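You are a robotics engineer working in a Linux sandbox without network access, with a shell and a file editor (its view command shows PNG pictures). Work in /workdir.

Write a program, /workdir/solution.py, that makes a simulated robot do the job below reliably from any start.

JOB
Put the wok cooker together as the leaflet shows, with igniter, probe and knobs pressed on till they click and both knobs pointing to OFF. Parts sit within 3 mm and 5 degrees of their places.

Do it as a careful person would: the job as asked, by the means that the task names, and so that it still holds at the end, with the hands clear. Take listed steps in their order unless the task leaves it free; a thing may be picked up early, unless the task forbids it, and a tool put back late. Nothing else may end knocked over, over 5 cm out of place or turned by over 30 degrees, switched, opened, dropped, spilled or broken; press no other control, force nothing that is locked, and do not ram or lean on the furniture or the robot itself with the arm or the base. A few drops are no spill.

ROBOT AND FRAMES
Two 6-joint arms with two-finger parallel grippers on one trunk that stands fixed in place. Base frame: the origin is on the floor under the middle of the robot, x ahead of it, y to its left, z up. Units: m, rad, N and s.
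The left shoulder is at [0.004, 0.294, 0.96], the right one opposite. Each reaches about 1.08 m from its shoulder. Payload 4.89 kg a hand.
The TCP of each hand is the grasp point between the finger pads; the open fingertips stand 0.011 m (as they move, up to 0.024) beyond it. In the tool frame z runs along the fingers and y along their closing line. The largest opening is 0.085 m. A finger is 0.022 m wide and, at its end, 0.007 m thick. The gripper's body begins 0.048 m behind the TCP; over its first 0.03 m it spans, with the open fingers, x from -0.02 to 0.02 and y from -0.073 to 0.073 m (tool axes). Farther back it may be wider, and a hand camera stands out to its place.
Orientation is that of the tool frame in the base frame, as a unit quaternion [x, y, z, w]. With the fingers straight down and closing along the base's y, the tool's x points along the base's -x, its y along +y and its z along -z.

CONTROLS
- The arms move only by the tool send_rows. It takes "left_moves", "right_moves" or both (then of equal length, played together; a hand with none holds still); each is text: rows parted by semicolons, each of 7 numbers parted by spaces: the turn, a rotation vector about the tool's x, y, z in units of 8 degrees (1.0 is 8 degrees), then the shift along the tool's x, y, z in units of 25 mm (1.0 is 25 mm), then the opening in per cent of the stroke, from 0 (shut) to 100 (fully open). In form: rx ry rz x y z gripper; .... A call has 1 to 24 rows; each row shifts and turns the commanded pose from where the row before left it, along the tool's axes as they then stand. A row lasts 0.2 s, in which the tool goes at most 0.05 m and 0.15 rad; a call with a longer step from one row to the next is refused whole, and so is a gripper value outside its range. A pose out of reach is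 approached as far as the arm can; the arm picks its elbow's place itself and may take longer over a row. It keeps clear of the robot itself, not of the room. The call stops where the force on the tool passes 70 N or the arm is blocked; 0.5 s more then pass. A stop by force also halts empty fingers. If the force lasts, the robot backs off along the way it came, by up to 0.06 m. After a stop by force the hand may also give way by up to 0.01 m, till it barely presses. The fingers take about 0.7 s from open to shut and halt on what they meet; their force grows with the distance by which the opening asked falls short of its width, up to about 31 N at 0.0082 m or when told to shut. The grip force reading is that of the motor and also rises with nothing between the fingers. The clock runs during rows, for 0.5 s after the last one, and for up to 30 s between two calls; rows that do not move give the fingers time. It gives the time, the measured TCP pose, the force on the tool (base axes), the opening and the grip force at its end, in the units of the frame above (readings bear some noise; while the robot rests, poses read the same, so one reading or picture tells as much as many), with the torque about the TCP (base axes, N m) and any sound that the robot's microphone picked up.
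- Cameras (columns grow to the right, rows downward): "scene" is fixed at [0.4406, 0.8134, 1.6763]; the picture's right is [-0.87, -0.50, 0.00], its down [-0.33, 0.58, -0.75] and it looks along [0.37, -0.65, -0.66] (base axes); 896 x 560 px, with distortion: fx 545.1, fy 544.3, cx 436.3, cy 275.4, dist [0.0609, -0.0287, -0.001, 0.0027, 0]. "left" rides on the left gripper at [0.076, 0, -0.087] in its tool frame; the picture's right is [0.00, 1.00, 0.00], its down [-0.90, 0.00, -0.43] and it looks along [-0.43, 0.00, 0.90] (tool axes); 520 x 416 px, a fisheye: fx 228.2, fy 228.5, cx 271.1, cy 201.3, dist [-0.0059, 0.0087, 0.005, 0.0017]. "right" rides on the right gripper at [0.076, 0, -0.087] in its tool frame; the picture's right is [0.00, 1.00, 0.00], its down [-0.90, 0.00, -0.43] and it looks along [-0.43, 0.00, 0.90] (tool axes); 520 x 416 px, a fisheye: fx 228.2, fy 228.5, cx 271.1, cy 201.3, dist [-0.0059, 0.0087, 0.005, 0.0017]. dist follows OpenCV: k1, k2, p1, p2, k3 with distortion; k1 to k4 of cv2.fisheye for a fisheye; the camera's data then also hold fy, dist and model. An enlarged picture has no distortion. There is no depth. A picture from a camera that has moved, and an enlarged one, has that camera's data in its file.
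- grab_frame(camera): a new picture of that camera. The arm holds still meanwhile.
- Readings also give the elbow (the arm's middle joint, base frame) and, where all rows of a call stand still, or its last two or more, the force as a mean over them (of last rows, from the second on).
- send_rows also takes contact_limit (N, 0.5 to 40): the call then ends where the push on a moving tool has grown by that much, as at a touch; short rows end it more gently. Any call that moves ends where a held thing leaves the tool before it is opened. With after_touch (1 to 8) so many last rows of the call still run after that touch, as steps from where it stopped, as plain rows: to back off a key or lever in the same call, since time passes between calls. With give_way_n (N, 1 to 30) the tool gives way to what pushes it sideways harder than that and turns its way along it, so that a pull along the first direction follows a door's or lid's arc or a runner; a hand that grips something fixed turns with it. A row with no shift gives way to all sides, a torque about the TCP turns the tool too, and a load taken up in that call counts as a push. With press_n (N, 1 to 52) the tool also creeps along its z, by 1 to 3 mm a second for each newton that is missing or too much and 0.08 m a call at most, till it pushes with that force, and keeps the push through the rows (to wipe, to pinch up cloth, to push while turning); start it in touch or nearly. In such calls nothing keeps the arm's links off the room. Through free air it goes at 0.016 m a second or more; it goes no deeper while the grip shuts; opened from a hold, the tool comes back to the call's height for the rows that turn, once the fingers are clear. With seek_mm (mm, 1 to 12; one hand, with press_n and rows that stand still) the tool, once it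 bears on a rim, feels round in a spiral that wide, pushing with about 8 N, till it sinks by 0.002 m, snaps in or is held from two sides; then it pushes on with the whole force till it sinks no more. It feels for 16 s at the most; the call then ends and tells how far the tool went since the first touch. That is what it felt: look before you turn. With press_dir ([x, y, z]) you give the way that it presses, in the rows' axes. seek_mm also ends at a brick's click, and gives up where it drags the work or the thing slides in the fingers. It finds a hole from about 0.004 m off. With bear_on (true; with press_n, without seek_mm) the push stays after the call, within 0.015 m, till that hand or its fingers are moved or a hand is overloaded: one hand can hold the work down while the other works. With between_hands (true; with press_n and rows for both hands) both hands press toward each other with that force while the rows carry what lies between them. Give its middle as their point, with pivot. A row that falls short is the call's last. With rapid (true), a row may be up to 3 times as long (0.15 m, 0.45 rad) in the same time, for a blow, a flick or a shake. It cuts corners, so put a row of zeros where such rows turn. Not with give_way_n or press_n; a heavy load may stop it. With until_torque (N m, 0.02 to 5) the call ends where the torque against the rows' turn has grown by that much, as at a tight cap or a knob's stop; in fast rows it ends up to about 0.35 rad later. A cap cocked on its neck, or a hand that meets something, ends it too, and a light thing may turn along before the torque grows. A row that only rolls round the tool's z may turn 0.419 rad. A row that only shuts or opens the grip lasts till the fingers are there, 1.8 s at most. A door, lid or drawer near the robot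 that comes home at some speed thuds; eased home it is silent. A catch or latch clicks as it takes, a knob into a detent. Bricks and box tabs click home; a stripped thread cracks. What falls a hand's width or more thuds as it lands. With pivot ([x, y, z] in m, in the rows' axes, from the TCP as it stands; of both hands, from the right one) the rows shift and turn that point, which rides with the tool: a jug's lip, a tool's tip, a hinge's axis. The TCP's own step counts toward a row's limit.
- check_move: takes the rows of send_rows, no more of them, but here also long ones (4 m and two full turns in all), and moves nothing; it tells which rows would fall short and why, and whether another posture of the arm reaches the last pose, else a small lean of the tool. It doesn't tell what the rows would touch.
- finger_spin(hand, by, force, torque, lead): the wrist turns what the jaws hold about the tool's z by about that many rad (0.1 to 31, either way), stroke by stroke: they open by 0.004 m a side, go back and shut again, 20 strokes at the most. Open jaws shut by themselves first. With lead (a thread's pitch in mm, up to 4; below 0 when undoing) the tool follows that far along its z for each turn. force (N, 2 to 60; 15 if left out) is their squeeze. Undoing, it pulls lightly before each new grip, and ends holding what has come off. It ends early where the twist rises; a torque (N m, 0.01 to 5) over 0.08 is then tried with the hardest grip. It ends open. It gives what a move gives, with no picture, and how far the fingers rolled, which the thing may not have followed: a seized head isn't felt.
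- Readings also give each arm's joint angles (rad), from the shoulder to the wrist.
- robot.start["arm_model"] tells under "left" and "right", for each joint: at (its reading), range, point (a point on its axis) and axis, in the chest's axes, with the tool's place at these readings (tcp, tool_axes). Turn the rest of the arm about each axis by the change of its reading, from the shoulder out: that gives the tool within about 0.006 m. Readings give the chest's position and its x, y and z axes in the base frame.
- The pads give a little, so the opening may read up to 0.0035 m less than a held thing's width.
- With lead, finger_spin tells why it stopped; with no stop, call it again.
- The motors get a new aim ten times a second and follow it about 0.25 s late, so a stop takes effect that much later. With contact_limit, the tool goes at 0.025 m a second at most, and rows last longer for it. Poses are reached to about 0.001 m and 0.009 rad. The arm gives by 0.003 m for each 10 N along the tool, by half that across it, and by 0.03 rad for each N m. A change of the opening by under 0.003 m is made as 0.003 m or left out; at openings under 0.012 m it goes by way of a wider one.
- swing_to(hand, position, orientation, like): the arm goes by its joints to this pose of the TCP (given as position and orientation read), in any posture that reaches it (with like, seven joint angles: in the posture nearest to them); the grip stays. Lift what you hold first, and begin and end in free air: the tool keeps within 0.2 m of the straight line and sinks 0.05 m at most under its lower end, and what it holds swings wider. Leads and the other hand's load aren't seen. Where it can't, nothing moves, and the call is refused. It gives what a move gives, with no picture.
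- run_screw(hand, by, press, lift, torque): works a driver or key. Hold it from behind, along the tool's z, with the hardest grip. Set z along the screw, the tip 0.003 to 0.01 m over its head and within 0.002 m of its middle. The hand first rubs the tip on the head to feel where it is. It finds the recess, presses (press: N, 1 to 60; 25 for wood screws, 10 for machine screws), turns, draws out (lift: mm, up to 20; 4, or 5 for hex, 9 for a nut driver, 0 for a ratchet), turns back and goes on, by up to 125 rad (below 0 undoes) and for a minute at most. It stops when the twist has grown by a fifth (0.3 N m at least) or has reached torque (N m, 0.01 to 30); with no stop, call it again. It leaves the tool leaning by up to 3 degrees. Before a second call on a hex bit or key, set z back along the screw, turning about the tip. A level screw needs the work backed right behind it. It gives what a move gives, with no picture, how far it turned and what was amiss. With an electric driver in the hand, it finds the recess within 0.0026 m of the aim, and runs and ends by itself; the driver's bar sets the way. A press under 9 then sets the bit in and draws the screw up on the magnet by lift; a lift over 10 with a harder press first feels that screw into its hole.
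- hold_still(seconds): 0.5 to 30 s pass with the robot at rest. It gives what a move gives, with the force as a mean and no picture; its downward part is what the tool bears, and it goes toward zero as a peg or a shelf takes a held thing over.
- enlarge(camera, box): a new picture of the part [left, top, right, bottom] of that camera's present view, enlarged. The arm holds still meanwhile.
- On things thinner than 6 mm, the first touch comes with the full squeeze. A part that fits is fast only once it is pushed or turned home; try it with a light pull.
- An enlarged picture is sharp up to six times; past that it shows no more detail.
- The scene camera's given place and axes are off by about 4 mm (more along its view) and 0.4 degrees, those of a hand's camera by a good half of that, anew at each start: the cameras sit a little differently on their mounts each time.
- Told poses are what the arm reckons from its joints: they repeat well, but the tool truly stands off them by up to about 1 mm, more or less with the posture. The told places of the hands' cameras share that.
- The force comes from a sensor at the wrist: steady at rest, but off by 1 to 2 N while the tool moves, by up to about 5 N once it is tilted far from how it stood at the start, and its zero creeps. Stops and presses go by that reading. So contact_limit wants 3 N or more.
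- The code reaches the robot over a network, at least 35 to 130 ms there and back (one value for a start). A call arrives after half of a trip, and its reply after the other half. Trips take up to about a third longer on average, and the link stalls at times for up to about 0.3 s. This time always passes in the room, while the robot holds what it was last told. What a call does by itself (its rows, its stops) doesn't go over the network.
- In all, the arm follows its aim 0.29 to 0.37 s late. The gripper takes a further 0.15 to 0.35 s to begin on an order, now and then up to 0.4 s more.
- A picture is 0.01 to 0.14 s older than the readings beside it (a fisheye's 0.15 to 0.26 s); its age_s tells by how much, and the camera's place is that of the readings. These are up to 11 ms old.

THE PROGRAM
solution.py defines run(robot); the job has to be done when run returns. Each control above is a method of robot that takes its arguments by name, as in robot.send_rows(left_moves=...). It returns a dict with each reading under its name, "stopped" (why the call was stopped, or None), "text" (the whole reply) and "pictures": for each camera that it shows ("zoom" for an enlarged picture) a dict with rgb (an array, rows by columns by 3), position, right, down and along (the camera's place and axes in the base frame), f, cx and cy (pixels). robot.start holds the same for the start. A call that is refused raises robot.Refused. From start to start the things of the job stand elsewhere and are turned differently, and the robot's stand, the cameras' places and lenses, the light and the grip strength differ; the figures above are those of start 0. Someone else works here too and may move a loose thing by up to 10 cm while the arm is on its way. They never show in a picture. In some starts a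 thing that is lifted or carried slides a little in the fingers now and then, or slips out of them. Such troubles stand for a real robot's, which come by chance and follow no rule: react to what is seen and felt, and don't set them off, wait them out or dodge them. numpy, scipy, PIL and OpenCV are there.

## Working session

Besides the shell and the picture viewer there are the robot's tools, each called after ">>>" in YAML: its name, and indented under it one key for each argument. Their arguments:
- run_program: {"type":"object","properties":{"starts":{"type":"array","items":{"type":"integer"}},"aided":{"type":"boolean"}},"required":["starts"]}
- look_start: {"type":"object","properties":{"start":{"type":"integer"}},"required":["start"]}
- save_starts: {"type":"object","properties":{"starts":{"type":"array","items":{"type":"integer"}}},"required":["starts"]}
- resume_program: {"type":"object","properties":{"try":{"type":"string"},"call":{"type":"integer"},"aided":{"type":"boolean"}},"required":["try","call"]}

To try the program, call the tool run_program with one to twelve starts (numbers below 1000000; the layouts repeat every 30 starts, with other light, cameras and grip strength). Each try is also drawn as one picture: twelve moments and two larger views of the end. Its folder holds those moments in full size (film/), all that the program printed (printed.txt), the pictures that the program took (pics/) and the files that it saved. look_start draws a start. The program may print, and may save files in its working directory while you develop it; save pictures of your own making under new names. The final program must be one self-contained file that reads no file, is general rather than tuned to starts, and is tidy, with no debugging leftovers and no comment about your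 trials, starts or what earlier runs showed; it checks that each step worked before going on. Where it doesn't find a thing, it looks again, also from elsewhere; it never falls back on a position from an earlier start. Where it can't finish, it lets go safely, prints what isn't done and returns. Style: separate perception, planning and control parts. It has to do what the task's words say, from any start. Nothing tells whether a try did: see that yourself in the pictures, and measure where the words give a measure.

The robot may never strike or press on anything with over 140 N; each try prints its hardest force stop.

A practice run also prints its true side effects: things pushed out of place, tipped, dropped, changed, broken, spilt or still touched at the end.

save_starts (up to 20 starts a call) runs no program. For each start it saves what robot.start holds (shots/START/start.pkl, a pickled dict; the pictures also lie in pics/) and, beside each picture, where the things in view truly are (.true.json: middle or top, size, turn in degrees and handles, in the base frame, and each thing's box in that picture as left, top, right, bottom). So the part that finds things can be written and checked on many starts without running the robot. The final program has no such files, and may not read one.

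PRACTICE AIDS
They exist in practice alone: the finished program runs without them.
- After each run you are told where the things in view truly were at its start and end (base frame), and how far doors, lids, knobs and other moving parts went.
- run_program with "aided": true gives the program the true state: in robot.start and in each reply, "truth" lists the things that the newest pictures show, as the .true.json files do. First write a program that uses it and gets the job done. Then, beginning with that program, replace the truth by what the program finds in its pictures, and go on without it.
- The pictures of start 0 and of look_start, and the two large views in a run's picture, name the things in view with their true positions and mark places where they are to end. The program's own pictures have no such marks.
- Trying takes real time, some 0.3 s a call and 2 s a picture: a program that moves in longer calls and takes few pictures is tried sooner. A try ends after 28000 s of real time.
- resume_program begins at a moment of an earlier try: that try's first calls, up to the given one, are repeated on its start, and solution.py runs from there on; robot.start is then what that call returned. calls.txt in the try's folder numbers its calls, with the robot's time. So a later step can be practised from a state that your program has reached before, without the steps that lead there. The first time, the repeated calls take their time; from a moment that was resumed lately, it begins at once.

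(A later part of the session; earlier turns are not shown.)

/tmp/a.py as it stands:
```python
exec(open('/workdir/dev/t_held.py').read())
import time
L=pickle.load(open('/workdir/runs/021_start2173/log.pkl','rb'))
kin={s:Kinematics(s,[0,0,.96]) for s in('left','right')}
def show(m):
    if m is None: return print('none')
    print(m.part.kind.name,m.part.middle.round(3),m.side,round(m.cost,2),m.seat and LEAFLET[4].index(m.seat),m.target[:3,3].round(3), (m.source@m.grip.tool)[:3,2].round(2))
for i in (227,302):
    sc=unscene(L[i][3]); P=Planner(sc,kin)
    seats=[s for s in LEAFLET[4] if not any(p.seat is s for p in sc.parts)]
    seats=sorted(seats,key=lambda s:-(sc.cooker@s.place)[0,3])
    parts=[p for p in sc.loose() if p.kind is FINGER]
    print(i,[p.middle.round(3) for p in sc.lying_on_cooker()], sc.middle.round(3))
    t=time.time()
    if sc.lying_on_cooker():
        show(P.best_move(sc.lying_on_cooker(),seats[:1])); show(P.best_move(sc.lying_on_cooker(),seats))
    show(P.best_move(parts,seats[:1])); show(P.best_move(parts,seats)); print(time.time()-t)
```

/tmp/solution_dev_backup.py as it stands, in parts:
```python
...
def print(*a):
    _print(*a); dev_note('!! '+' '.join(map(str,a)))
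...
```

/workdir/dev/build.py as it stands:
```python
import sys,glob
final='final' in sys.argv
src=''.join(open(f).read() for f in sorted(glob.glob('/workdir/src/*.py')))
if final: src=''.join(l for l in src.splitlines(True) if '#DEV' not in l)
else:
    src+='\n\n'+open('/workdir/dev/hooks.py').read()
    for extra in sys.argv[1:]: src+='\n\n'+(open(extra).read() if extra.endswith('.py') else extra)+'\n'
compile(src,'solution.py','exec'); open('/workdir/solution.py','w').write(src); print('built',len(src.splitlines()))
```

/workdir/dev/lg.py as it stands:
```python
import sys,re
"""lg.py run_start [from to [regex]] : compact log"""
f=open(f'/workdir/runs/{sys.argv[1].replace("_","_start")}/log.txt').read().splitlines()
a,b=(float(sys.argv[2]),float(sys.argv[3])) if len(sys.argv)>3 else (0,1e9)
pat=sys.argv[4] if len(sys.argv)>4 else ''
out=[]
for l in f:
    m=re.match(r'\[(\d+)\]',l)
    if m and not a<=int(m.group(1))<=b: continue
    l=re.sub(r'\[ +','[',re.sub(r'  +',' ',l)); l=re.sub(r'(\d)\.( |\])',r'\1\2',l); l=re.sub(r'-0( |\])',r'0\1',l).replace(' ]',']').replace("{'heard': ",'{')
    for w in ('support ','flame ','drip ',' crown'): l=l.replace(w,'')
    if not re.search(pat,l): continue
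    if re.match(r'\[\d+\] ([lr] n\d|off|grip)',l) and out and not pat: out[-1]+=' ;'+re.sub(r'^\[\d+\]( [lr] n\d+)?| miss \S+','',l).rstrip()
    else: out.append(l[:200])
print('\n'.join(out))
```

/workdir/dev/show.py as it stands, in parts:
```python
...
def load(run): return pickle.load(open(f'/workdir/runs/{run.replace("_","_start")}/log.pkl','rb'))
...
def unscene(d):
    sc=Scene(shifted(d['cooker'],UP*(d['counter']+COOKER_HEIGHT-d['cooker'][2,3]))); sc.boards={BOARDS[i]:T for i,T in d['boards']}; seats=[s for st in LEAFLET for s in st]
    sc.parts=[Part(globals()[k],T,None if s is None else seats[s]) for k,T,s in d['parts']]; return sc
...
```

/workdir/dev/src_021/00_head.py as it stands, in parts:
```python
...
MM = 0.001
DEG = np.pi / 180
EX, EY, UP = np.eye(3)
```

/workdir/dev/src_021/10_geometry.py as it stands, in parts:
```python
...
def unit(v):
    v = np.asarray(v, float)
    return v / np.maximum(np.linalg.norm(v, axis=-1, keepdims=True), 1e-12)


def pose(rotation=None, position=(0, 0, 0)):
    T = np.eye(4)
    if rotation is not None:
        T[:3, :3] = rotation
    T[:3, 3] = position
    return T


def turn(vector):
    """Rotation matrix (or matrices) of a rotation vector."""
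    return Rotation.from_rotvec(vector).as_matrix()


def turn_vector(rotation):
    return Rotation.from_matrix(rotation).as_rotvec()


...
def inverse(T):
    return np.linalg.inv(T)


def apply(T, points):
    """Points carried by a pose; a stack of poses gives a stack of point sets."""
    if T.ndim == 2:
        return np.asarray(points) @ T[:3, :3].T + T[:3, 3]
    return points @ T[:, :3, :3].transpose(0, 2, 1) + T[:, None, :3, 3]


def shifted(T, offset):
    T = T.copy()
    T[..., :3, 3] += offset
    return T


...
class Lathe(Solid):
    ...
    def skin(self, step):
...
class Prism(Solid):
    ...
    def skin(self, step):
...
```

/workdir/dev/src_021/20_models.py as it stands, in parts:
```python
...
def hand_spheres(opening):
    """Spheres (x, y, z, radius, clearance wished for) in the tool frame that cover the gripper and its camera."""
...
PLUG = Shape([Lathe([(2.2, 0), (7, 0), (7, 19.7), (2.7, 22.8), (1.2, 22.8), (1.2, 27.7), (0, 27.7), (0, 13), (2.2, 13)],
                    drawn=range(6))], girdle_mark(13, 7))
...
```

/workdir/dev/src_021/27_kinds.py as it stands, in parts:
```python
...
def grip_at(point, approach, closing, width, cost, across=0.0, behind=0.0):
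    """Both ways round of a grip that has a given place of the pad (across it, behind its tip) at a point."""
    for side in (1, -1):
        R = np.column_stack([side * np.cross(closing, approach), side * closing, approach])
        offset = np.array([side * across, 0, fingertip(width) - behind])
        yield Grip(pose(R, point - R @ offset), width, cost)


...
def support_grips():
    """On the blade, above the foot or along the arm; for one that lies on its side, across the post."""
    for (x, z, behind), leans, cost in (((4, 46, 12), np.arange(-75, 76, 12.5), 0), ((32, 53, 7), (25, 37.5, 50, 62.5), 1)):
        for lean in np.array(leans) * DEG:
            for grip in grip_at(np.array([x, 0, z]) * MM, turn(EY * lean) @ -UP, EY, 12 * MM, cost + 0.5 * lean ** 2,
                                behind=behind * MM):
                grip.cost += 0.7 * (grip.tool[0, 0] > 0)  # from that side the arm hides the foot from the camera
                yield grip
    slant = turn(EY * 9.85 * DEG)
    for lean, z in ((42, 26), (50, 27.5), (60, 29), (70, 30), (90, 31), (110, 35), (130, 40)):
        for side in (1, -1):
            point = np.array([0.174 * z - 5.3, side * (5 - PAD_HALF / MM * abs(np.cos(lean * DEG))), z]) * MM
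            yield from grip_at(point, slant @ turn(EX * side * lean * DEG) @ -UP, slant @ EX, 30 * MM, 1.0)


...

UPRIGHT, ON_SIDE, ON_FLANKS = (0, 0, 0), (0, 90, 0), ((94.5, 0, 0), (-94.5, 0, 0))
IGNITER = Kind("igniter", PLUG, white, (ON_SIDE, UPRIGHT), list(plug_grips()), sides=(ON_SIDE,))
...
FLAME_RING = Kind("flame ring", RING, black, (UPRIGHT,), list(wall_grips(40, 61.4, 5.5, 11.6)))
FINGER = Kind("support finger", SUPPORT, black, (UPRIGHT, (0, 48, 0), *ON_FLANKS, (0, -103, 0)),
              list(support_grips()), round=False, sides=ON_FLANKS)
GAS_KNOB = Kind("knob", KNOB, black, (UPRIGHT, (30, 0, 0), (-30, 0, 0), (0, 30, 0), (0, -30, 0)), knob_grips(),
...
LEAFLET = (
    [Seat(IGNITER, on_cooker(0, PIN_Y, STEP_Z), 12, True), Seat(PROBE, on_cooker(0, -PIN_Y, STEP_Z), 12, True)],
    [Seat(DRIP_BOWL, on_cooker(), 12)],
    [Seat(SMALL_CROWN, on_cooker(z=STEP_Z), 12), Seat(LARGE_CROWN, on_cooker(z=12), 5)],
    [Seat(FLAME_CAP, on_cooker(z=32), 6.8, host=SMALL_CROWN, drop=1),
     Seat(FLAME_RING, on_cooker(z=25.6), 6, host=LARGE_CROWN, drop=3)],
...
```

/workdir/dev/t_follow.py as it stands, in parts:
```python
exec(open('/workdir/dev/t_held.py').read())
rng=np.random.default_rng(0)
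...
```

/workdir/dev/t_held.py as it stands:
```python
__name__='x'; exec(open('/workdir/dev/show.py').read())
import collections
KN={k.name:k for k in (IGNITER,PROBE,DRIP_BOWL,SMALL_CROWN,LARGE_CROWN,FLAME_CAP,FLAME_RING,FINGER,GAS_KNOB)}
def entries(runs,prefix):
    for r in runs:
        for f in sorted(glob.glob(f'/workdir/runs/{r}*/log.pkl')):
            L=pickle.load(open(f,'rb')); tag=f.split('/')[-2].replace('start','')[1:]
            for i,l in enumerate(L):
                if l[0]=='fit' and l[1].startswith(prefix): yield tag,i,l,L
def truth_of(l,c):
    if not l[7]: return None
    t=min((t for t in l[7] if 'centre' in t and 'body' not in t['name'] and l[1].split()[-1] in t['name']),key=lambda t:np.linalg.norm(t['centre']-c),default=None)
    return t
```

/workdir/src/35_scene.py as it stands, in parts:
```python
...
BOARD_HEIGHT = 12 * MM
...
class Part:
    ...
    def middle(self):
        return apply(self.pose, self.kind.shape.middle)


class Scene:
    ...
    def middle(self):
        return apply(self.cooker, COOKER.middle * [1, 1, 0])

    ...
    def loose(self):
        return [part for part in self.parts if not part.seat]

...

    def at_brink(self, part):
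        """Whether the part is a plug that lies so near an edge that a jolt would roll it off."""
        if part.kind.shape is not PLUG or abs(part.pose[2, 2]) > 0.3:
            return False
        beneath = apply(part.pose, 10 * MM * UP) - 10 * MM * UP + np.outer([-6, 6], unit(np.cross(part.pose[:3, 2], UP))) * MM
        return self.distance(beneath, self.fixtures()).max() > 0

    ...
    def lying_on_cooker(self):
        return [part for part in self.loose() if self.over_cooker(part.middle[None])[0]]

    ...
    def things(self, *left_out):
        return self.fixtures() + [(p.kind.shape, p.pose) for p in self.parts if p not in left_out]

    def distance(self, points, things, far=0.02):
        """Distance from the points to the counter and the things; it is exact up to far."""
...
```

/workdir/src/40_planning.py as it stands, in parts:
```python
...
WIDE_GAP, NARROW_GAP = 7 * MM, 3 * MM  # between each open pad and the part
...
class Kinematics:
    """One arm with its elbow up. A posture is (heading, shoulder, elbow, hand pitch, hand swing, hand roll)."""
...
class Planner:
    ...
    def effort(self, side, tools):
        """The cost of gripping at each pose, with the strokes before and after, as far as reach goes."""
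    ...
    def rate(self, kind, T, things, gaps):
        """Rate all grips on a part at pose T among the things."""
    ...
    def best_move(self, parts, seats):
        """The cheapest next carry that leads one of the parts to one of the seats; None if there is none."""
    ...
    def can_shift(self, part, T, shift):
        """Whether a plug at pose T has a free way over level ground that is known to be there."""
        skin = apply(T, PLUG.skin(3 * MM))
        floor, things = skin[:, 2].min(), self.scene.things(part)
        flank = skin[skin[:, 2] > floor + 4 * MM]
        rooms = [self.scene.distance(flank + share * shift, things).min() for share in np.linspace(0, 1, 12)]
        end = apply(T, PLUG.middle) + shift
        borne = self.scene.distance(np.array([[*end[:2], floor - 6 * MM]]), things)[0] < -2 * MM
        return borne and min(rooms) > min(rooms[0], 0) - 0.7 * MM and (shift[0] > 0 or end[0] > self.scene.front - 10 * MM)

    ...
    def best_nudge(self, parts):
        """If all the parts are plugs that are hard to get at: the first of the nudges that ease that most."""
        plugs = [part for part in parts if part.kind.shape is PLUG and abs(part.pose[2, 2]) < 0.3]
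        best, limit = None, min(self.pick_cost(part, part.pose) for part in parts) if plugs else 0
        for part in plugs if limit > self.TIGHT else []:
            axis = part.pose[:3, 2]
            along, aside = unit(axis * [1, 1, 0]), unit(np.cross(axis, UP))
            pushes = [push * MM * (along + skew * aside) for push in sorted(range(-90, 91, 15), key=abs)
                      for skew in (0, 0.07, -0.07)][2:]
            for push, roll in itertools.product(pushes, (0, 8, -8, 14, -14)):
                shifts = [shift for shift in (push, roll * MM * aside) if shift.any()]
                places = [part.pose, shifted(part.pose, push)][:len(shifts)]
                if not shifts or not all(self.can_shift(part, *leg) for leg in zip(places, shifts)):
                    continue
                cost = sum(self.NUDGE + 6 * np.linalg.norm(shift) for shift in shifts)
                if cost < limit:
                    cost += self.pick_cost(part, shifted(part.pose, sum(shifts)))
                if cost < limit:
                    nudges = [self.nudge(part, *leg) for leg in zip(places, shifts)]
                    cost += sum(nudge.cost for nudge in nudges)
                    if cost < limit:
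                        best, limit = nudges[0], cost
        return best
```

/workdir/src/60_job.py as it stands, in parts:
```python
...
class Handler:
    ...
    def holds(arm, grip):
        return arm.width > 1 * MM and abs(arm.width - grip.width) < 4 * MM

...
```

```bash
cd /workdir; cat >> /tmp/a.py <<'E'
sc=unscene(L[227][3]); P=Planner(sc,kin); p=sc.lying_on_cooker()[0]
print(p.pose.round(3), np.degrees(turn_vector((inverse(sc.cooker)@p.pose)[:3,:3])).round())
r=P.rate(FINGER,p.pose,sc.things(p),[WIDE_GAP,NARROW_GAP]); print(r.cost.round(1))
idx,poses,tools=P.holds(FINGER,p.pose); print(idx); print(tools[:,:3,2].round(2)); print(P.effort('right',tools).round(1))
E
python3 /tmp/a.py | tail -62; sed -n 1,106p src/20_models.py; python3 dev/show.py 021_2173 227 s400 c3
```

```text
227 [array([ 0.827, -0.017,  1.007])] [0.702 0.085 0.96 ]
none
none
none
support finger [ 0.69  -0.383  0.943] right 0.13 3 [0.649 0.003 0.96 ] [ 0. -0. -1.]
0.6652626991271973
302 [] [0.702 0.085 0.96 ]
support finger [ 0.914 -0.111  0.909] right 4.01 None [ 0.538 -0.127  0.91 ] [ 0.69  0.14 -0.71]
support finger [ 0.914 -0.111  0.909] right 4.01 None [ 0.538 -0.127  0.91 ] [ 0.69  0.14 -0.71]
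2.475778102874756
[[ 0.222 -0.692  0.687  0.8  ]
 [-0.21  -0.722 -0.66   0.008]
 [ 0.952  0.003 -0.305  0.995]
 [ 0.     0.     0.     1.   ]] [119. -48.  87.]
[[inf inf inf inf inf inf inf inf inf inf inf inf inf inf inf inf inf inf inf inf inf inf inf inf inf inf inf inf inf inf inf inf inf inf inf inf inf inf inf inf inf inf inf inf inf inf inf inf inf
  inf inf inf inf inf inf inf inf inf inf inf inf inf]
 [inf inf inf inf inf inf inf inf inf inf inf inf inf inf inf inf inf inf inf inf inf inf inf inf inf inf inf inf inf inf inf inf inf inf inf inf inf inf inf inf inf inf inf inf inf inf inf inf inf
  inf inf inf inf inf inf inf inf inf inf inf inf inf]]
[18 19 20 21 22 23 24 25 28 29 30 31 32 33]
[[-0.68  0.65 -0.34]
 [-0.68  0.65 -0.34]
 [-0.61  0.58 -0.53]
 [-0.61  0.58 -0.53]
 [-0.51  0.49 -0.7 ]
 [-0.51  0.49 -0.7 ]
 [-0.39  0.37 -0.84]
 [-0.39  0.37 -0.84]
 [-0.68  0.65 -0.34]
 [-0.68  0.65 -0.34]
 [-0.61  0.58 -0.53]
 [-0.61  0.58 -0.53]
 [-0.51  0.49 -0.7 ]
 [-0.51  0.49 -0.7 ]]
[inf inf inf inf inf inf inf inf inf inf inf inf inf inf]
# ======================================================================================
# Models: the gripper, the cooker and its parts (outlines in mm)
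# ======================================================================================

STROKE = 85.3 * MM
DOWN = np.diag([-1.0, 1.0, -1.0])  # fingers straight down, camera towards the robot


def fingertip(opening):
    """How far the fingertips stand beyond the TCP; they swing on parallel links."""
    return np.sqrt((57.15 * MM) ** 2 - (opening / 2 - 6 * MM) ** 2) - 32.75 * MM


def finger_corners(opening):
    """Convex pieces, as corners in the tool frame, that hide things from the hand's own camera."""
    h, tip = opening / 2 / MM, fingertip(opening) / MM
    pieces = [lattice([-20, 20], [-26, 26], [-75, -50])]
    for side in (-1, 1):
        knuckle = lattice([-17, 17], [side * (h + 2), side * (h + 34)], [tip - 57, tip - 38])
        pieces += [lattice([-11, 11], [side * h, side * (h + 6.5)], [tip - 38, tip - 1]),
                   lattice([-8, 8], [side * h, side * (h + 13)], [tip - 43, tip - 7]),
                   np.vstack([knuckle, lattice([-20, 20], [side * 5, side * 75], [-80, -75])])]
    return [piece.reshape(-1, 3) * MM for piece in pieces]


@lru_cache(None)
def hand_spheres(opening):
    """Spheres (x, y, z, radius, clearance wished for) in the tool frame that cover the gripper and its camera."""
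    h, tip = opening / 2 / MM, fingertip(opening) / MM
    groups = [([0], [-20, 0, 20], [-68, -90], [21], [8]),
              ([0], [0], [-112, -140, -170, -200], [42], [15]),
              ([-45], [-8, 8], [-95, -112], [16], [12]),
              ([78], [-8, 8], [-98], [23], [12]),
              ([52], [0], [-115], [18], [12])]
    for side in (-1, 1):
        pad = [side * (h + 3.25)]
        groups += [([-11, -4, 4, 11], [side * h, side * (h + 6.5)], [tip], [0], [2.2]),
                   ([-7.75, 0, 7.75], pad, [tip - 4], [3.25], [3]),
                   ([-7.75, 0, 7.75], pad, tip - np.arange(8.5, 37, 5.2), [3.25], [3]),
                   ([-2.5, 2.5], [side * (h + 6.7)], tip - np.arange(13, 40, 8), [6], [3]),
                   ([-8, 8], [side * (h + 10), side * (h + 24)], [tip - 48], [9.5], [5]),
                   ([-9, 9], [side * (h / 2 + 11), side * (0.7 * h + 32)], [tip / 2 - 61], [11], [6]),
                   ([-8, 8], [side * (0.4 * h + 44)], [-86], [13], [8])]
    return np.vstack([lattice(*group).reshape(-1, 5) for group in groups]) * MM


class Wire(Shape):
    """Marks alone."""
    middle, radius = np.zeros(3), 0.05


def open_hand_sights():
    """Edges of the open gripper that its camera always sees, in the tool frame."""
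    marks = []
    for s in (-1, 1):
        lines = [[(11, 44.13, 3), (11, 44.13, -26.17), (11, 49.23, -26.17), (11, 49.23, 3)],
                 [(11, 44.13, -26.17), (7, 44.13, -26.17)], [(-11, 42.63, -25), (-11, 42.63, 1)],
                 [(4, 42.63, 11.25), (-3, 42.63, 11.25)],
                 [(9, 1, -49.42), (9, 8, -47.53), (9, 15.7, -47.53), (9, 15.7, -50.5)]]
        for line in lines:
            marks += line_mark(np.array(line) * (1, s, 1), unit((1, 0, -1)), closed=False)
    return Wire([], marks)


def on_cooker(x=0.0, y=0.0, z=0.0, yaw=0.0):
    """A pose in the cooker's frame (mm, degrees): origin on its top under the burner, x away from the knobs."""
    return pose(turn(UP * yaw * DEG), np.array([x, y, z]) * MM)


COOKER_HEIGHT = 62 * MM
PIN_Y, STEP_Z, STEM_X, STEM_Y, SOCKET_R = 28.5, 17, -152, 40, 116
SOCKET_YAWS = (45, -45, 135, -135)


def cooker_shape():
    solids = [block(-178, 121, 249, -62, 0, drawn=[]),
              Lathe([(0, 0), (50, 0), (50, 10), (48, 12), (37.5, 12), (37.5, STEP_Z - 2), (35.5, STEP_Z),
                     (11, STEP_Z), (11, 27.5), (9.5, 29), (0, 29)])]
    marks = []
    for s in (-1, 1):
        solids += [Lathe([(0, STEP_Z), (2.1, STEP_Z), (2.1, 28.2), (1.4, 28.9), (0, 28.9)],
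                         on_cooker(0, s * PIN_Y), drawn=[1, 2]),
                   Lathe([(0, 0), (3, 0), (3, 13.1), (2.1, 14), (0, 14)], on_cooker(STEM_X, s * STEM_Y), drawn=[1, 2])]
        marks += round_mark(0, s * PIN_Y, STEP_Z, 6) + bar_mark(-131.5, -124.5, s * STEM_Y, 3, 0.2)
    for yaw in SOCKET_YAWS:
        frame = on_cooker(yaw=yaw) @ on_cooker(SOCKET_R)
        solids.append(block(-25.6, 25.6, 27.2, 0, 7, frame, drawn=[0, 1]))
        rims = bar_mark(-25.6, 25.6, 0, 27.2, 9) + bar_mark(-22.6, 22.6, 0, 21.2, 7)
        marks += [(apply(frame, a), apply(frame, b), normal) for a, b, normal in rims]
    return Shape(solids, marks)


COOKER = cooker_shape()
PLUG = Shape([Lathe([(2.2, 0), (7, 0), (7, 19.7), (2.7, 22.8), (1.2, 22.8), (1.2, 27.7), (0, 27.7), (0, 13), (2.2, 13)],
                    drawn=range(6))], girdle_mark(13, 7))
BOWL = Shape([Lathe([(50.8, 0), (86, 0), (86, 15.7), (82.9, 15.7), (82.9, 5.5), (50.8, 2.2)])])
BRASS_CROWN = Shape([Lathe([(11.6, 0), (19, 0), (19, 21.6), (11.6, 21.6)])])
GREY_CROWN = Shape([Lathe([(38.2, 0), (57, 0), (57, 19.6), (38.2, 19.6)])])
CAP = Shape([Lathe([(0, 0), (11, 0), (11, 6.8), (19.5, 6.8), (19.5, 13.8), (10, 15.7), (0, 16)], drawn=[1, 3, 4])])
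RING = Shape([Lathe([(58, 0), (61.4, 0), (61.4, 11.6), (40, 11.6), (40, 6.3), (58, 6.3)], drawn=[1, 2, 3, 4])])
SUPPORT = Shape([block(-22, 22, 20, 0, 13.5),
                 Prism([(-18, 13.5), (12, 13.5), (18, 45.5), (66, 48.5), (66, 54.5), (0, 63.6), (-10, 63.6)], 12)])
KNOB = Shape([Lathe([(0, 0), (19, 0), (19, 7.5), (0, 7.5)]), block(-17.7, 17.7, 13.7, 7.5, 23.8)],
             bar_mark(0, 17.2, 0, 4, 24.1))
```

```bash
cd /workdir; python3 - <<'E'
def sub(f,a,b):
    s=open(f).read(); assert s.count(a)==1,(f,a,s.count(a)); open(f,'w').write(s.replace(a,b))
K='src/27_kinds.py'
sub(K,"""    \"\"\"On the blade, above the foot or along the arm; for one that lies on its side, across the post.\"\"\"
""","""    \"\"\"On the blade, above the foot or along the arm; lying on its back, by the arm's end; on its side, across the post.\"\"\"
""")
sub(K,"""    slant = turn(EY * 9.85 * DEG)
""","""    for lean in np.arange(85, 165, 15) * DEG:
        yield from grip_at(np.array([42, 0, 52]) * MM, turn(EY * lean) @ -UP, EY, 12 * MM, 1.0, behind=8 * MM)
    slant = turn(EY * 9.85 * DEG)
""")
sub(K,"""UPRIGHT, ON_SIDE, ON_FLANKS = (0, 0, 0), (0, 90, 0), ((94.5, 0, 0), (-94.5, 0, 0))""",
"""UPRIGHT, ON_SIDE, ON_BACK, ON_FLANKS = (0, 0, 0), (0, 90, 0), (0, -103.5, 0), ((94.5, 0, 0), (-94.5, 0, 0))""")
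sub(K,"""(UPRIGHT, (0, 48, 0), *ON_FLANKS, (0, -103, 0)),
              list(support_grips()), round=False, sides=ON_FLANKS)""","""(UPRIGHT, (0, 48, 0), ON_BACK, *ON_FLANKS),
              list(support_grips()), round=False, sides=(ON_BACK, *ON_FLANKS))""")
E
python3 dev/build.py; cat > /tmp/a.py <<'E'
exec(open('/workdir/dev/t_held.py').read())
import time
L=pickle.load(open('/workdir/runs/021_start2173/log.pkl','rb'))
kin={s:Kinematics(s,[0,0,.96]) for s in('left','right')}
def show(m):
    if m is None: return print('none')
    print(m.part.kind.name,m.part.middle.round(3),m.side,round(m.cost,2),m.seat and LEAFLET[4].index(m.seat),m.target[:3,3].round(3), (m.source@m.grip.tool)[:3,2].round(2),(m.target@m.grip.tool)[:3,2].round(2),m.target[2,:3].round(1))
sc=unscene(L[227][3]); P=Planner(sc,kin)
seats=[s for s in LEAFLET[4] if not any(p.seat is s for p in sc.parts)]
seats=sorted(seats,key=lambda s:-(sc.cooker@s.place)[0,3])
p=sc.lying_on_cooker()[0]
for k in range(4):
    t=time.time(); m=P.best_move([p],seats[:1]) or P.best_move([p],seats); show(m); print(time.time()-t)
    if not m or m.seat: break
    p.pose=m.target
E
python3 /tmp/a.py
```

```text
built 2483
support finger [ 0.827 -0.017  1.007] left 4.89 None [0.57  0.514 0.935] [ 0.27 -0.26 -0.93] [ 0.22  0.39 -0.89] [ 1.   0.  -0.2]
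1.7933356761932373
support finger [0.588 0.545 0.949] left 1.69 1 [0.813 0.003 0.96 ] [-0.46 -0.79 -0.41] [ 0.43 -0.43 -0.79] [0. 0. 1.]
0.03281807899475098
```

View /tmp/m.png

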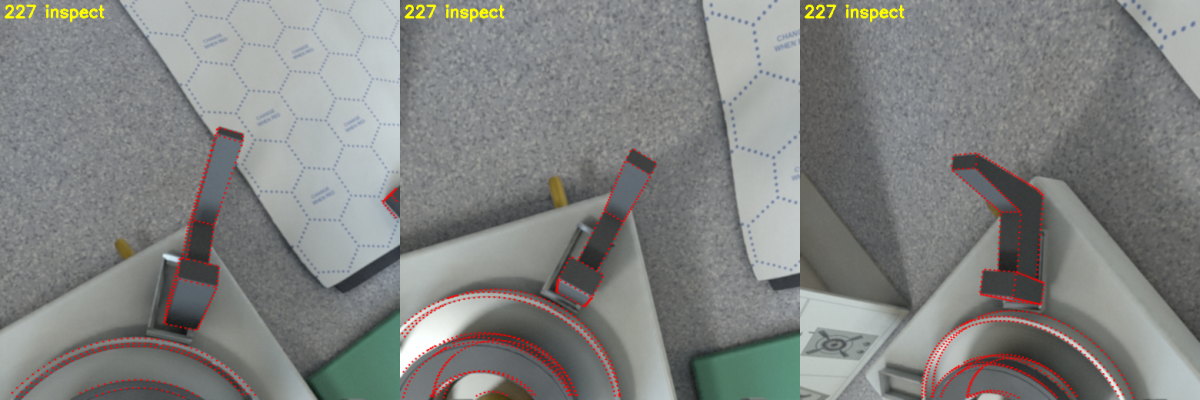

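```bash
cd /workdir; python3 dev/lg.py 021_2074 0 420 | cut -c1-260 | grep -v -E "follow|assembly" | head -60; grep -l "== nudge" runs/0{14,15,16,17,21}*/log.txt
```

```text
[8] #3 cooker: c0.50 s0.52 n1222 | [1.2 -0.1 0.4] t0
[25] #9 right: cap 1.60 [0.654 -0.305 0.919] t2 | knob 1.58 [0.579 -0.213 0.923] t3 | finger 1.51 [0.557 -0.378 0.944] t0 | finger 1.53 [0.619 -0.435 0.944] t0 | knob 1.49 [0.552 -0.152 0.923] t0 | fi
[48] #15 left: igniter 1.43 [0.64 0.171 0.907] t90 | 1.39 [0.756 0.206 0.922] t0 | probe 1.29 [0.612 0.315 0.919] t90 | 1.16 [0.793 0.341 0.921] t12 | bowl 1.11 [0.607 0.457 0.919] t0
[61] #19 inspect: igniter 1.49 [0.64 0.171 0.909] t90
[69] #23 inspect: probe 1.26 [0.613 0.315 0.919] t90
[69] == probe left cost 1.0 tilt 45/45 gap 7 grip 15
[74] #25 pick probe: c0.40 s0.36 n142 mv[-0.3 -0.1 -0.3] tn[0 -0.4 0.3] | [0.6 0 0.1] t88 ; grip 14.0 reads 14.0
[87] #31 held probe: c0.67 s0.63 n88 mv[0.3 -0.1 -0.1] tn[0 -0.1 0] | [-1.6 -0.7 -0.8] t2
[112] #46 inspect: igniter 1.49 [0.64 0.171 0.908] t90
[112] !! Trouble: no way was found to bring a part to its place.
[115] == nudge igniter left [0.64 0.171 0.908] [-90 6 0] cost 0.2
[124] #50 pick igniter: c0.66 s0.52 n146 mv[0 0.1 -0.3] tn[0 -0.3 -0.2] | [-0.1 -0.6 -1.2] t88 ; 5 F[-2 1 -2] w84.8
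[130] touch off [0.5 0.1 0.5] ; 12 F[-1 1 -1] w84.8 ; 12 F[0 2 1] w84.8
[143] expected [0.55 0.177 0.908]
[150] #61 inspect: 
[159] #65 comb: igniter 1.39 [0.627 0.168 0.907] t90
[168] #69 inspect: igniter 1.36 [0.627 0.168 0.909] t90
[179] #73 inspect: igniter 1.31 [0.627 0.168 0.909] t90
[179] !! Trouble: no way was found to bring a part to its place.
[193] #79 inspect: igniter 1.32 [0.627 0.168 0.909] t90
[193] !! Trouble: no way was found to bring a part to its place.
[206] #85 inspect: igniter 1.34 [0.627 0.168 0.909] t90
[206] !! Trouble: no way was found to bring a part to its place.
[220] #91 inspect: igniter 1.33 [0.627 0.168 0.909] t90
[220] !! Trouble: no way was found to bring a part to its place.
[233] #97 inspect: igniter 1.36 [0.627 0.168 0.909] t90
[233] !! Trouble: no way was found to bring a part to its place.
[247] #103 inspect: igniter 1.34 [0.627 0.168 0.909] t90
[247] !! Trouble: no way was found to bring a part to its place.
[260] #109 inspect: igniter 1.35 [0.627 0.168 0.909] t90
[260] !! Trouble: no way was found to bring a part to its place.
[274] #115 inspect: igniter 1.54 [0.627 0.168 0.909] t89
[274] !! Trouble: no way was found to bring a part to its place.
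[277] == nudge igniter left [0.627 0.168 0.909] [-75 -3 0] cost 0.1
[285] #119 pick igniter: c0.79 s0.65 n146 mv[-0.2 0 0] tn[0 0 0.1] | [0.5 -0.2 -1.8] t90 ; 5 F[-2 2 -1] w84.8
[290] touch off [0.5 -0.5 0.3] ; 12 F[0 1 0] w84.8 ; 12 F[-1 1 -2] w84.8
[302] expected [0.551 0.165 0.909]
[309] #130 inspect: igniter 1.44 [0.586 0.16 0.908] t90
[309] == igniter >> left cost 3.9 tilt 15/15 gap 3 grip 5
[313] #132 pick igniter: c0.79 s0.64 n130 mv[0.4 0.4 -0.5] tn[0 0.2 -0.2] | [-0.2 -0.4 0] t90 ; grip 14.0 reads 13.6
[324] #138 held igniter: c0.84 s0.77 n65 mv[0.2 0 -0.1] tn[0 0.5 -0.1] | [-0.5 -0.4 -0.1] t90 ; 4 F[1 0 1] w13.6 touch
[338] #146 inspect: igniter 1.36 [0.597 0.291 0.92] t90
[338] == igniter left cost 0.9 tilt 55/35 gap 7 grip 17
[343] #148 pick igniter: c0.50 s0.44 n144 mv[0.8 -0.3 -0.4] tn[0 -0.2 -0.2] | [0.1 0 -0.9] t90 ; grip 14.0 reads 13.6
[356] #154 held igniter: c0.80 s0.54 n85 mv[0.1 -0.2 0] tn[0 0 0] | [0.8 -0.4 -1] t0
[376] #167 cooker check: c0.00 s0.00 n0 mv[0 0 0] tn[0 0 0] | [1.2 -0.1 0.4] t0
[376] #168 check probe: c0.74 s0.65 n286 mv[-0.1 -0.1 0.2] tn[-0.4 -1.3 0] | [0.5 -0.5 0.4] t1
[376] #169 check igniter: c0.74 s0.58 n285 mv[0 0.1 0.4] tn[0.2 0 0] | [0.4 -0.6 0.2] t0
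[380] == bowl left cost 0.4 tilt 0/0 gap 7 grip 0
[385] #173 pick bowl: c0.56 s0.55 n477 mv[0.9 0 0] tn[0 0.1 0] | [-0.2 -0.4 0.8] t0 ; grip 3.8 reads 3.6
[397] #179 held bowl: c0.43 s0.43 n331 mv[1 -0.2 -1] tn[0.4 -0.8 0.5] | [0 0.2 0.7] t1
[413] #187 cooker check: c0.00 s0.00 n0 mv[0 0 0] tn[0 0 0] | [1.2 -0.1 0.4] t0
[413] #188 check bowl: c0.52 s0.49 n1026 mv[0.3 -0.2 -0.1] tn[-0.1 0 0] | [0.1 0.2 0.7] t0
runs/014_start6/log.txt
runs/017_start1084/log.txt
runs/017_start1116/log.txt
runs/021_start2074/log.txt
```

```bash
cd /workdir; cat > /tmp/a.py <<'E'
exec(open('/workdir/dev/t_held.py').read())
for f in sorted(glob.glob('/workdir/runs/02[1]*/log.pkl'))+sorted(glob.glob('/workdir/runs/017*/log.pkl')):
    L=pickle.load(open(f,'rb'))
    fo=[l for l in L if l[0]=='found' and l[1] in('left','right')]
    d=fo[-1][3]; sc=unscene(d)
    fl=[(apply(p.pose,p.kind.shape.skin(3*MM))[:,2].min()*1000) for p in sc.parts]
    print(f[14:28],round(d['cooker'][2,3]*1000,1),round(d['counter']*1000,1),np.degrees(turn_vector(d['cooker'][:3,:3]))[:2].round(2),[round(T[2,3]*1000,1) for _,T in d['boards']],np.round(np.median(fl),1),np.sort(fl).round(0)[[0,1,-2,-1]])
E
python3 /tmp/a.py; grep -n "COOKER_HEIGHT\|\.counter" src/*.py | cut -c1-150
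```

```text
021_start1051/ 960.5 898.5 [0.02 0.04] [np.float64(910.4), np.float64(910.5)] 911.0 [898. 900. 912. 912.]
021_start1147/ 961.5 899.5 [ 0.   -0.05] [np.float64(911.5), np.float64(911.5)] 911.2 [899. 911. 912. 912.]
021_start1241/ 960.1 898.1 [-0.04  0.02] [np.float64(910.1), np.float64(910.1)] 910.8 [899. 899. 912. 912.]
021_start1337/ 961.1 899.1 [0.01 0.04] [np.float64(911.1), np.float64(911.1)] 911.1 [898. 900. 912. 912.]
021_start2012/ 961.4 899.4 [0.01 0.06] [np.float64(911.3), np.float64(911.3)] 911.3 [900. 910. 912. 912.]
021_start2043/ 961.3 899.3 [-0.    0.04] [np.float64(911.3), np.float64(911.2)] 912.3 [912. 912. 913. 913.]
021_start2074/ 961.6 899.6 [-0.02  0.02] [np.float64(911.5), np.float64(911.6)] 911.2 [900. 900. 912. 912.]
021_start2105/ 959.6 897.6 [-0.03  0.11] [np.float64(909.7), np.float64(909.6)] 911.3 [899. 900. 912. 912.]
021_start2138/ 960.8 898.8 [0.03 0.07] [np.float64(910.8), np.float64(910.8)] 911.8 [910. 910. 912. 913.]
021_start2173/ 960.4 898.4 [0.02 0.03] [np.float64(910.3), np.float64(910.4)] 911.5 [898. 899. 912. 913.]
021_start2205/ 960.6 898.6 [0.02 0.03] [np.float64(910.6), np.float64(910.6)] 911.3 [899. 909. 912. 912.]
021_start2238/ 960.7 898.7 [-0.02  0.05] [np.float64(910.6), np.float64(910.6)] 911.1 [899. 910. 912. 912.]
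017_start1020/ 960.9 898.9 [ 0.01 -0.01] [np.float64(910.9), np.float64(910.9)] 912.1 [911. 911. 913. 913.]
017_start1051/ 960.4 898.4 [0.02 0.03] [np.float64(910.3), np.float64(910.4)] 911.1 [898. 900. 912. 913.]
017_start1084/ 961.8 899.8 [ 0.03 -0.  ] [np.float64(911.8), np.float64(911.8)] 911.8 [900. 901. 912. 912.]
017_start1116/ 961.7 899.7 [ 0.03 -0.06] [np.float64(911.6), np.float64(911.7)] 911.1 [898. 899. 912. 912.]
017_start1147/ 961.3 899.3 [-0.   -0.05] [np.float64(911.3), np.float64(911.4)] 911.3 [899. 910. 912. 912.]
017_start1178/ 960.8 898.8 [0.01 0.01] [np.float64(910.8), np.float64(910.8)] 913.0 [910. 910. 914. 914.]
017_start1209/ 960.4 898.4 [0.05 0.07] [np.float64(910.3), np.float64(910.3)] 911.1 [898. 910. 911. 912.]
017_start1241/ 960.0 898.0 [-0.04  0.03] [np.float64(910.0), np.float64(909.9)] 911.1 [898. 900. 912. 912.]
017_start1273/ 959.8 897.8 [0.01 0.03] [np.float64(909.8), np.float64(909.8)] 911.0 [899. 899. 913. 913.]
017_start1304/ 959.5 897.5 [0.03 0.05] [np.float64(909.5), np.float64(909.5)] 911.2 [899. 901. 912. 912.]
017_start1337/ 961.2 899.2 [0.01 0.03] [np.float64(911.2), np.float64(911.2)] 910.8 [898. 899. 911. 911.]
017_start1369/ 963.2 901.2 [-0.01 -0.03] [np.float64(913.1), np.float64(913.1)] 911.9 [911. 911. 914. 914.]
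src/20_models.py:70:COOKER_HEIGHT = 62 * MM
src/35_scene.py:39:        return self.cooker[2, 3] - COOKER_HEIGHT
src/35_scene.py:68:        levels = [self.counter, self.counter + BOARD_HEIGHT]
src/35_scene.py:85:        return COOKER.solids[0].distance(apply(inverse(self.cooker), points * [1, 1, 0] + (self.counter + 0.03) * UP)) < 0
src/35_scene.py:110:        distance, far = points[:, 2] - self.counter, np.broadcast_to(far, len(points))
src/35_scene.py:169:    z, cell = scene.counter + BOARD_HEIGHT, 2 * MM
src/35_scene.py:190:        self.low = np.array([low[0], low[1], scene.counter])
src/40_planning.py:145:        rear = self.scene.rear(points[:, 1]) + np.minimum(0.7 * (points[:, 2] - self.scene.counter), 0.2)
src/40_planning.py:179:                                      np.maximum(lowest - self.scene.counter - self.LITTER, 0.008)])
src/50_control.py:153:        self.travel(arm, pose(DOWN, [0.42, 0.48 * sign, self.planner.scene.counter + 0.33]))
src/60_job.py:52:            search = Search(scene, views, low, high, (scene.counter, scene.counter + BOARD_HEIGHT), decoys=self.decoys)
src/60_job.py:312:                arm.feel(shifted(arm.aim, (self.scene.counter - arm.aim[2, 3]) * UP), 0)
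```

```bash
cd /workdir; python3 - <<'E'
def sub(f,a,b):
    s=open(f).read(); assert s.count(a)==1,(f,a,s.count(a)); open(f,'w').write(s.replace(a,b))
S='src/35_scene.py'
sub(S,"""    def at_brink(self, part):
""","""    def grounded(self, part):
        \"\"\"The part's pose, raised or lowered onto the counter or a board if it all but rests there.\"\"\"
        floor = apply(part.pose, part.kind.shape.skin(3 * MM))[:, 2].min()
        rise = min(self.counter - floor, self.counter + BOARD_HEIGHT - floor, key=abs)
        return shifted(part.pose, rise * UP) if abs(rise) < 3.5 * MM else part.pose

    def at_brink(self, part):
""")
P='src/40_planning.py'
sub(P,"""            axis = part.pose[:3, 2]
            along, aside = unit(axis * [1, 1, 0]), unit(np.cross(axis, UP))
""","""            T = self.scene.grounded(part)
            along, aside = unit(T[:3, 2] * [1, 1, 0]), unit(np.cross(T[:3, 2], UP))
""")
sub(P,"places = [part.pose, shifted(part.pose, push)][:len(shifts)]","places = [T, shifted(T, push)][:len(shifts)]")
sub(P,"""        borne = self.scene.distance(np.array([[*end[:2], floor - 6 * MM]]), things)[0] < -2 * MM
""","""        borne = self.scene.distance(np.array([[*end[:2], floor - 5 * MM]]), things)[0] < -2 * MM
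""")
E
python3 dev/build.py; cat > /tmp/a.py <<'E'
exec(open('/workdir/dev/t_held.py').read())
import time
kin={s:Kinematics(s,[0,0,.96]) for s in('left','right')}
for run,ids in (('021_2074',(46,69,73,79,115,130)),('014_6',None),('017_1084',None),('017_1116',None)):
    L=load(run)
    if ids is None: ids=[i for i,l in enumerate(L[:120]) if l[0]=='found' and l[1]=='inspect']
    for i in ids:
        sc=unscene(L[i][3]); P=Planner(sc,kin); t=time.time()
        parts=[p for p in sc.loose() if p.kind.shape is PLUG]
        if len(parts)!=1: continue
        n=P.best_nudge(parts)
        print(run,i,parts[0].middle.round(4),n and (round(n.cost,2),n.rolls,n.opening,(n.shift*1000).round(),n.tool[:3,2].round(2), round(1000*(apply(n.tool,hand_spheres(round(n.opening,4))[:,:3])[:,2]-hand_spheres(round(n.opening,4))[:,3]).min(),1)),round(time.time()-t,1))
E
python3 /tmp/a.py
```

```text
built 2489
021_2074 46 [0.6401 0.1705 0.9085] (np.float64(0.31), np.False_, 0.0853, array([-75.,   0.,  -0.]), array([-0.  , -0.66, -0.75]), np.float64(908.4)) 5.8
021_2074 69 [0.6268 0.1681 0.9088] (np.float64(0.13), np.False_, 0.0853, array([-60.,  -2.,  -0.]), array([ 0.02, -0.66, -0.75]), np.float64(908.5)) 4.6
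021_2074 73 [0.6268 0.168  0.9091] (np.float64(0.13), np.False_, 0.0853, array([-60.,  -2.,  -0.]), array([ 0.02, -0.66, -0.75]), np.float64(908.5)) 4.7
021_2074 79 [0.6267 0.1682 0.9088] (np.float64(0.14), np.False_, 0.0853, array([-60.,  -2.,  -0.]), array([ 0.02, -0.66, -0.75]), np.float64(908.5)) 4.6
021_2074 115 [0.6268 0.1683 0.9088] (np.float64(0.13), np.False_, 0.0853, array([-75.,  -3.,  -0.]), array([ 0.03, -0.66, -0.75]), np.float64(908.7)) 4.6
021_2074 130 [0.5858 0.16   0.9076] None 0.0
014_6 77 [0.6719 0.3834 0.9188] None 0.0
017_1084 45 [0.6403 0.1705 0.9084] (np.float64(0.45), np.False_, 0.0853, array([-75.,   0.,  -0.]), array([-0.  , -0.66, -0.75]), np.float64(908.7)) 6.0
017_1084 58 [0.5884 0.162  0.908 ] (np.float64(0.17), np.False_, 0.0853, array([-15.,  -3.,  -0.]), array([ 0.15, -0.64, -0.75]), np.float64(908.7)) 4.3
017_1084 70 [0.5802 0.1592 0.9084] None 0.0
017_1084 86 [0.5989 0.291  0.9202] None 0.0
017_1116 79 [0.6735 0.3832 0.9198] None 0.0
```

```bash
cd /workdir; python3 dev/build.py && timeout 550 python3 dev/mock.py 1 2>&1 | tail -5
```

```text
built 2489
The cooker is assembled.
clock 409 real 6 cpu 7
```

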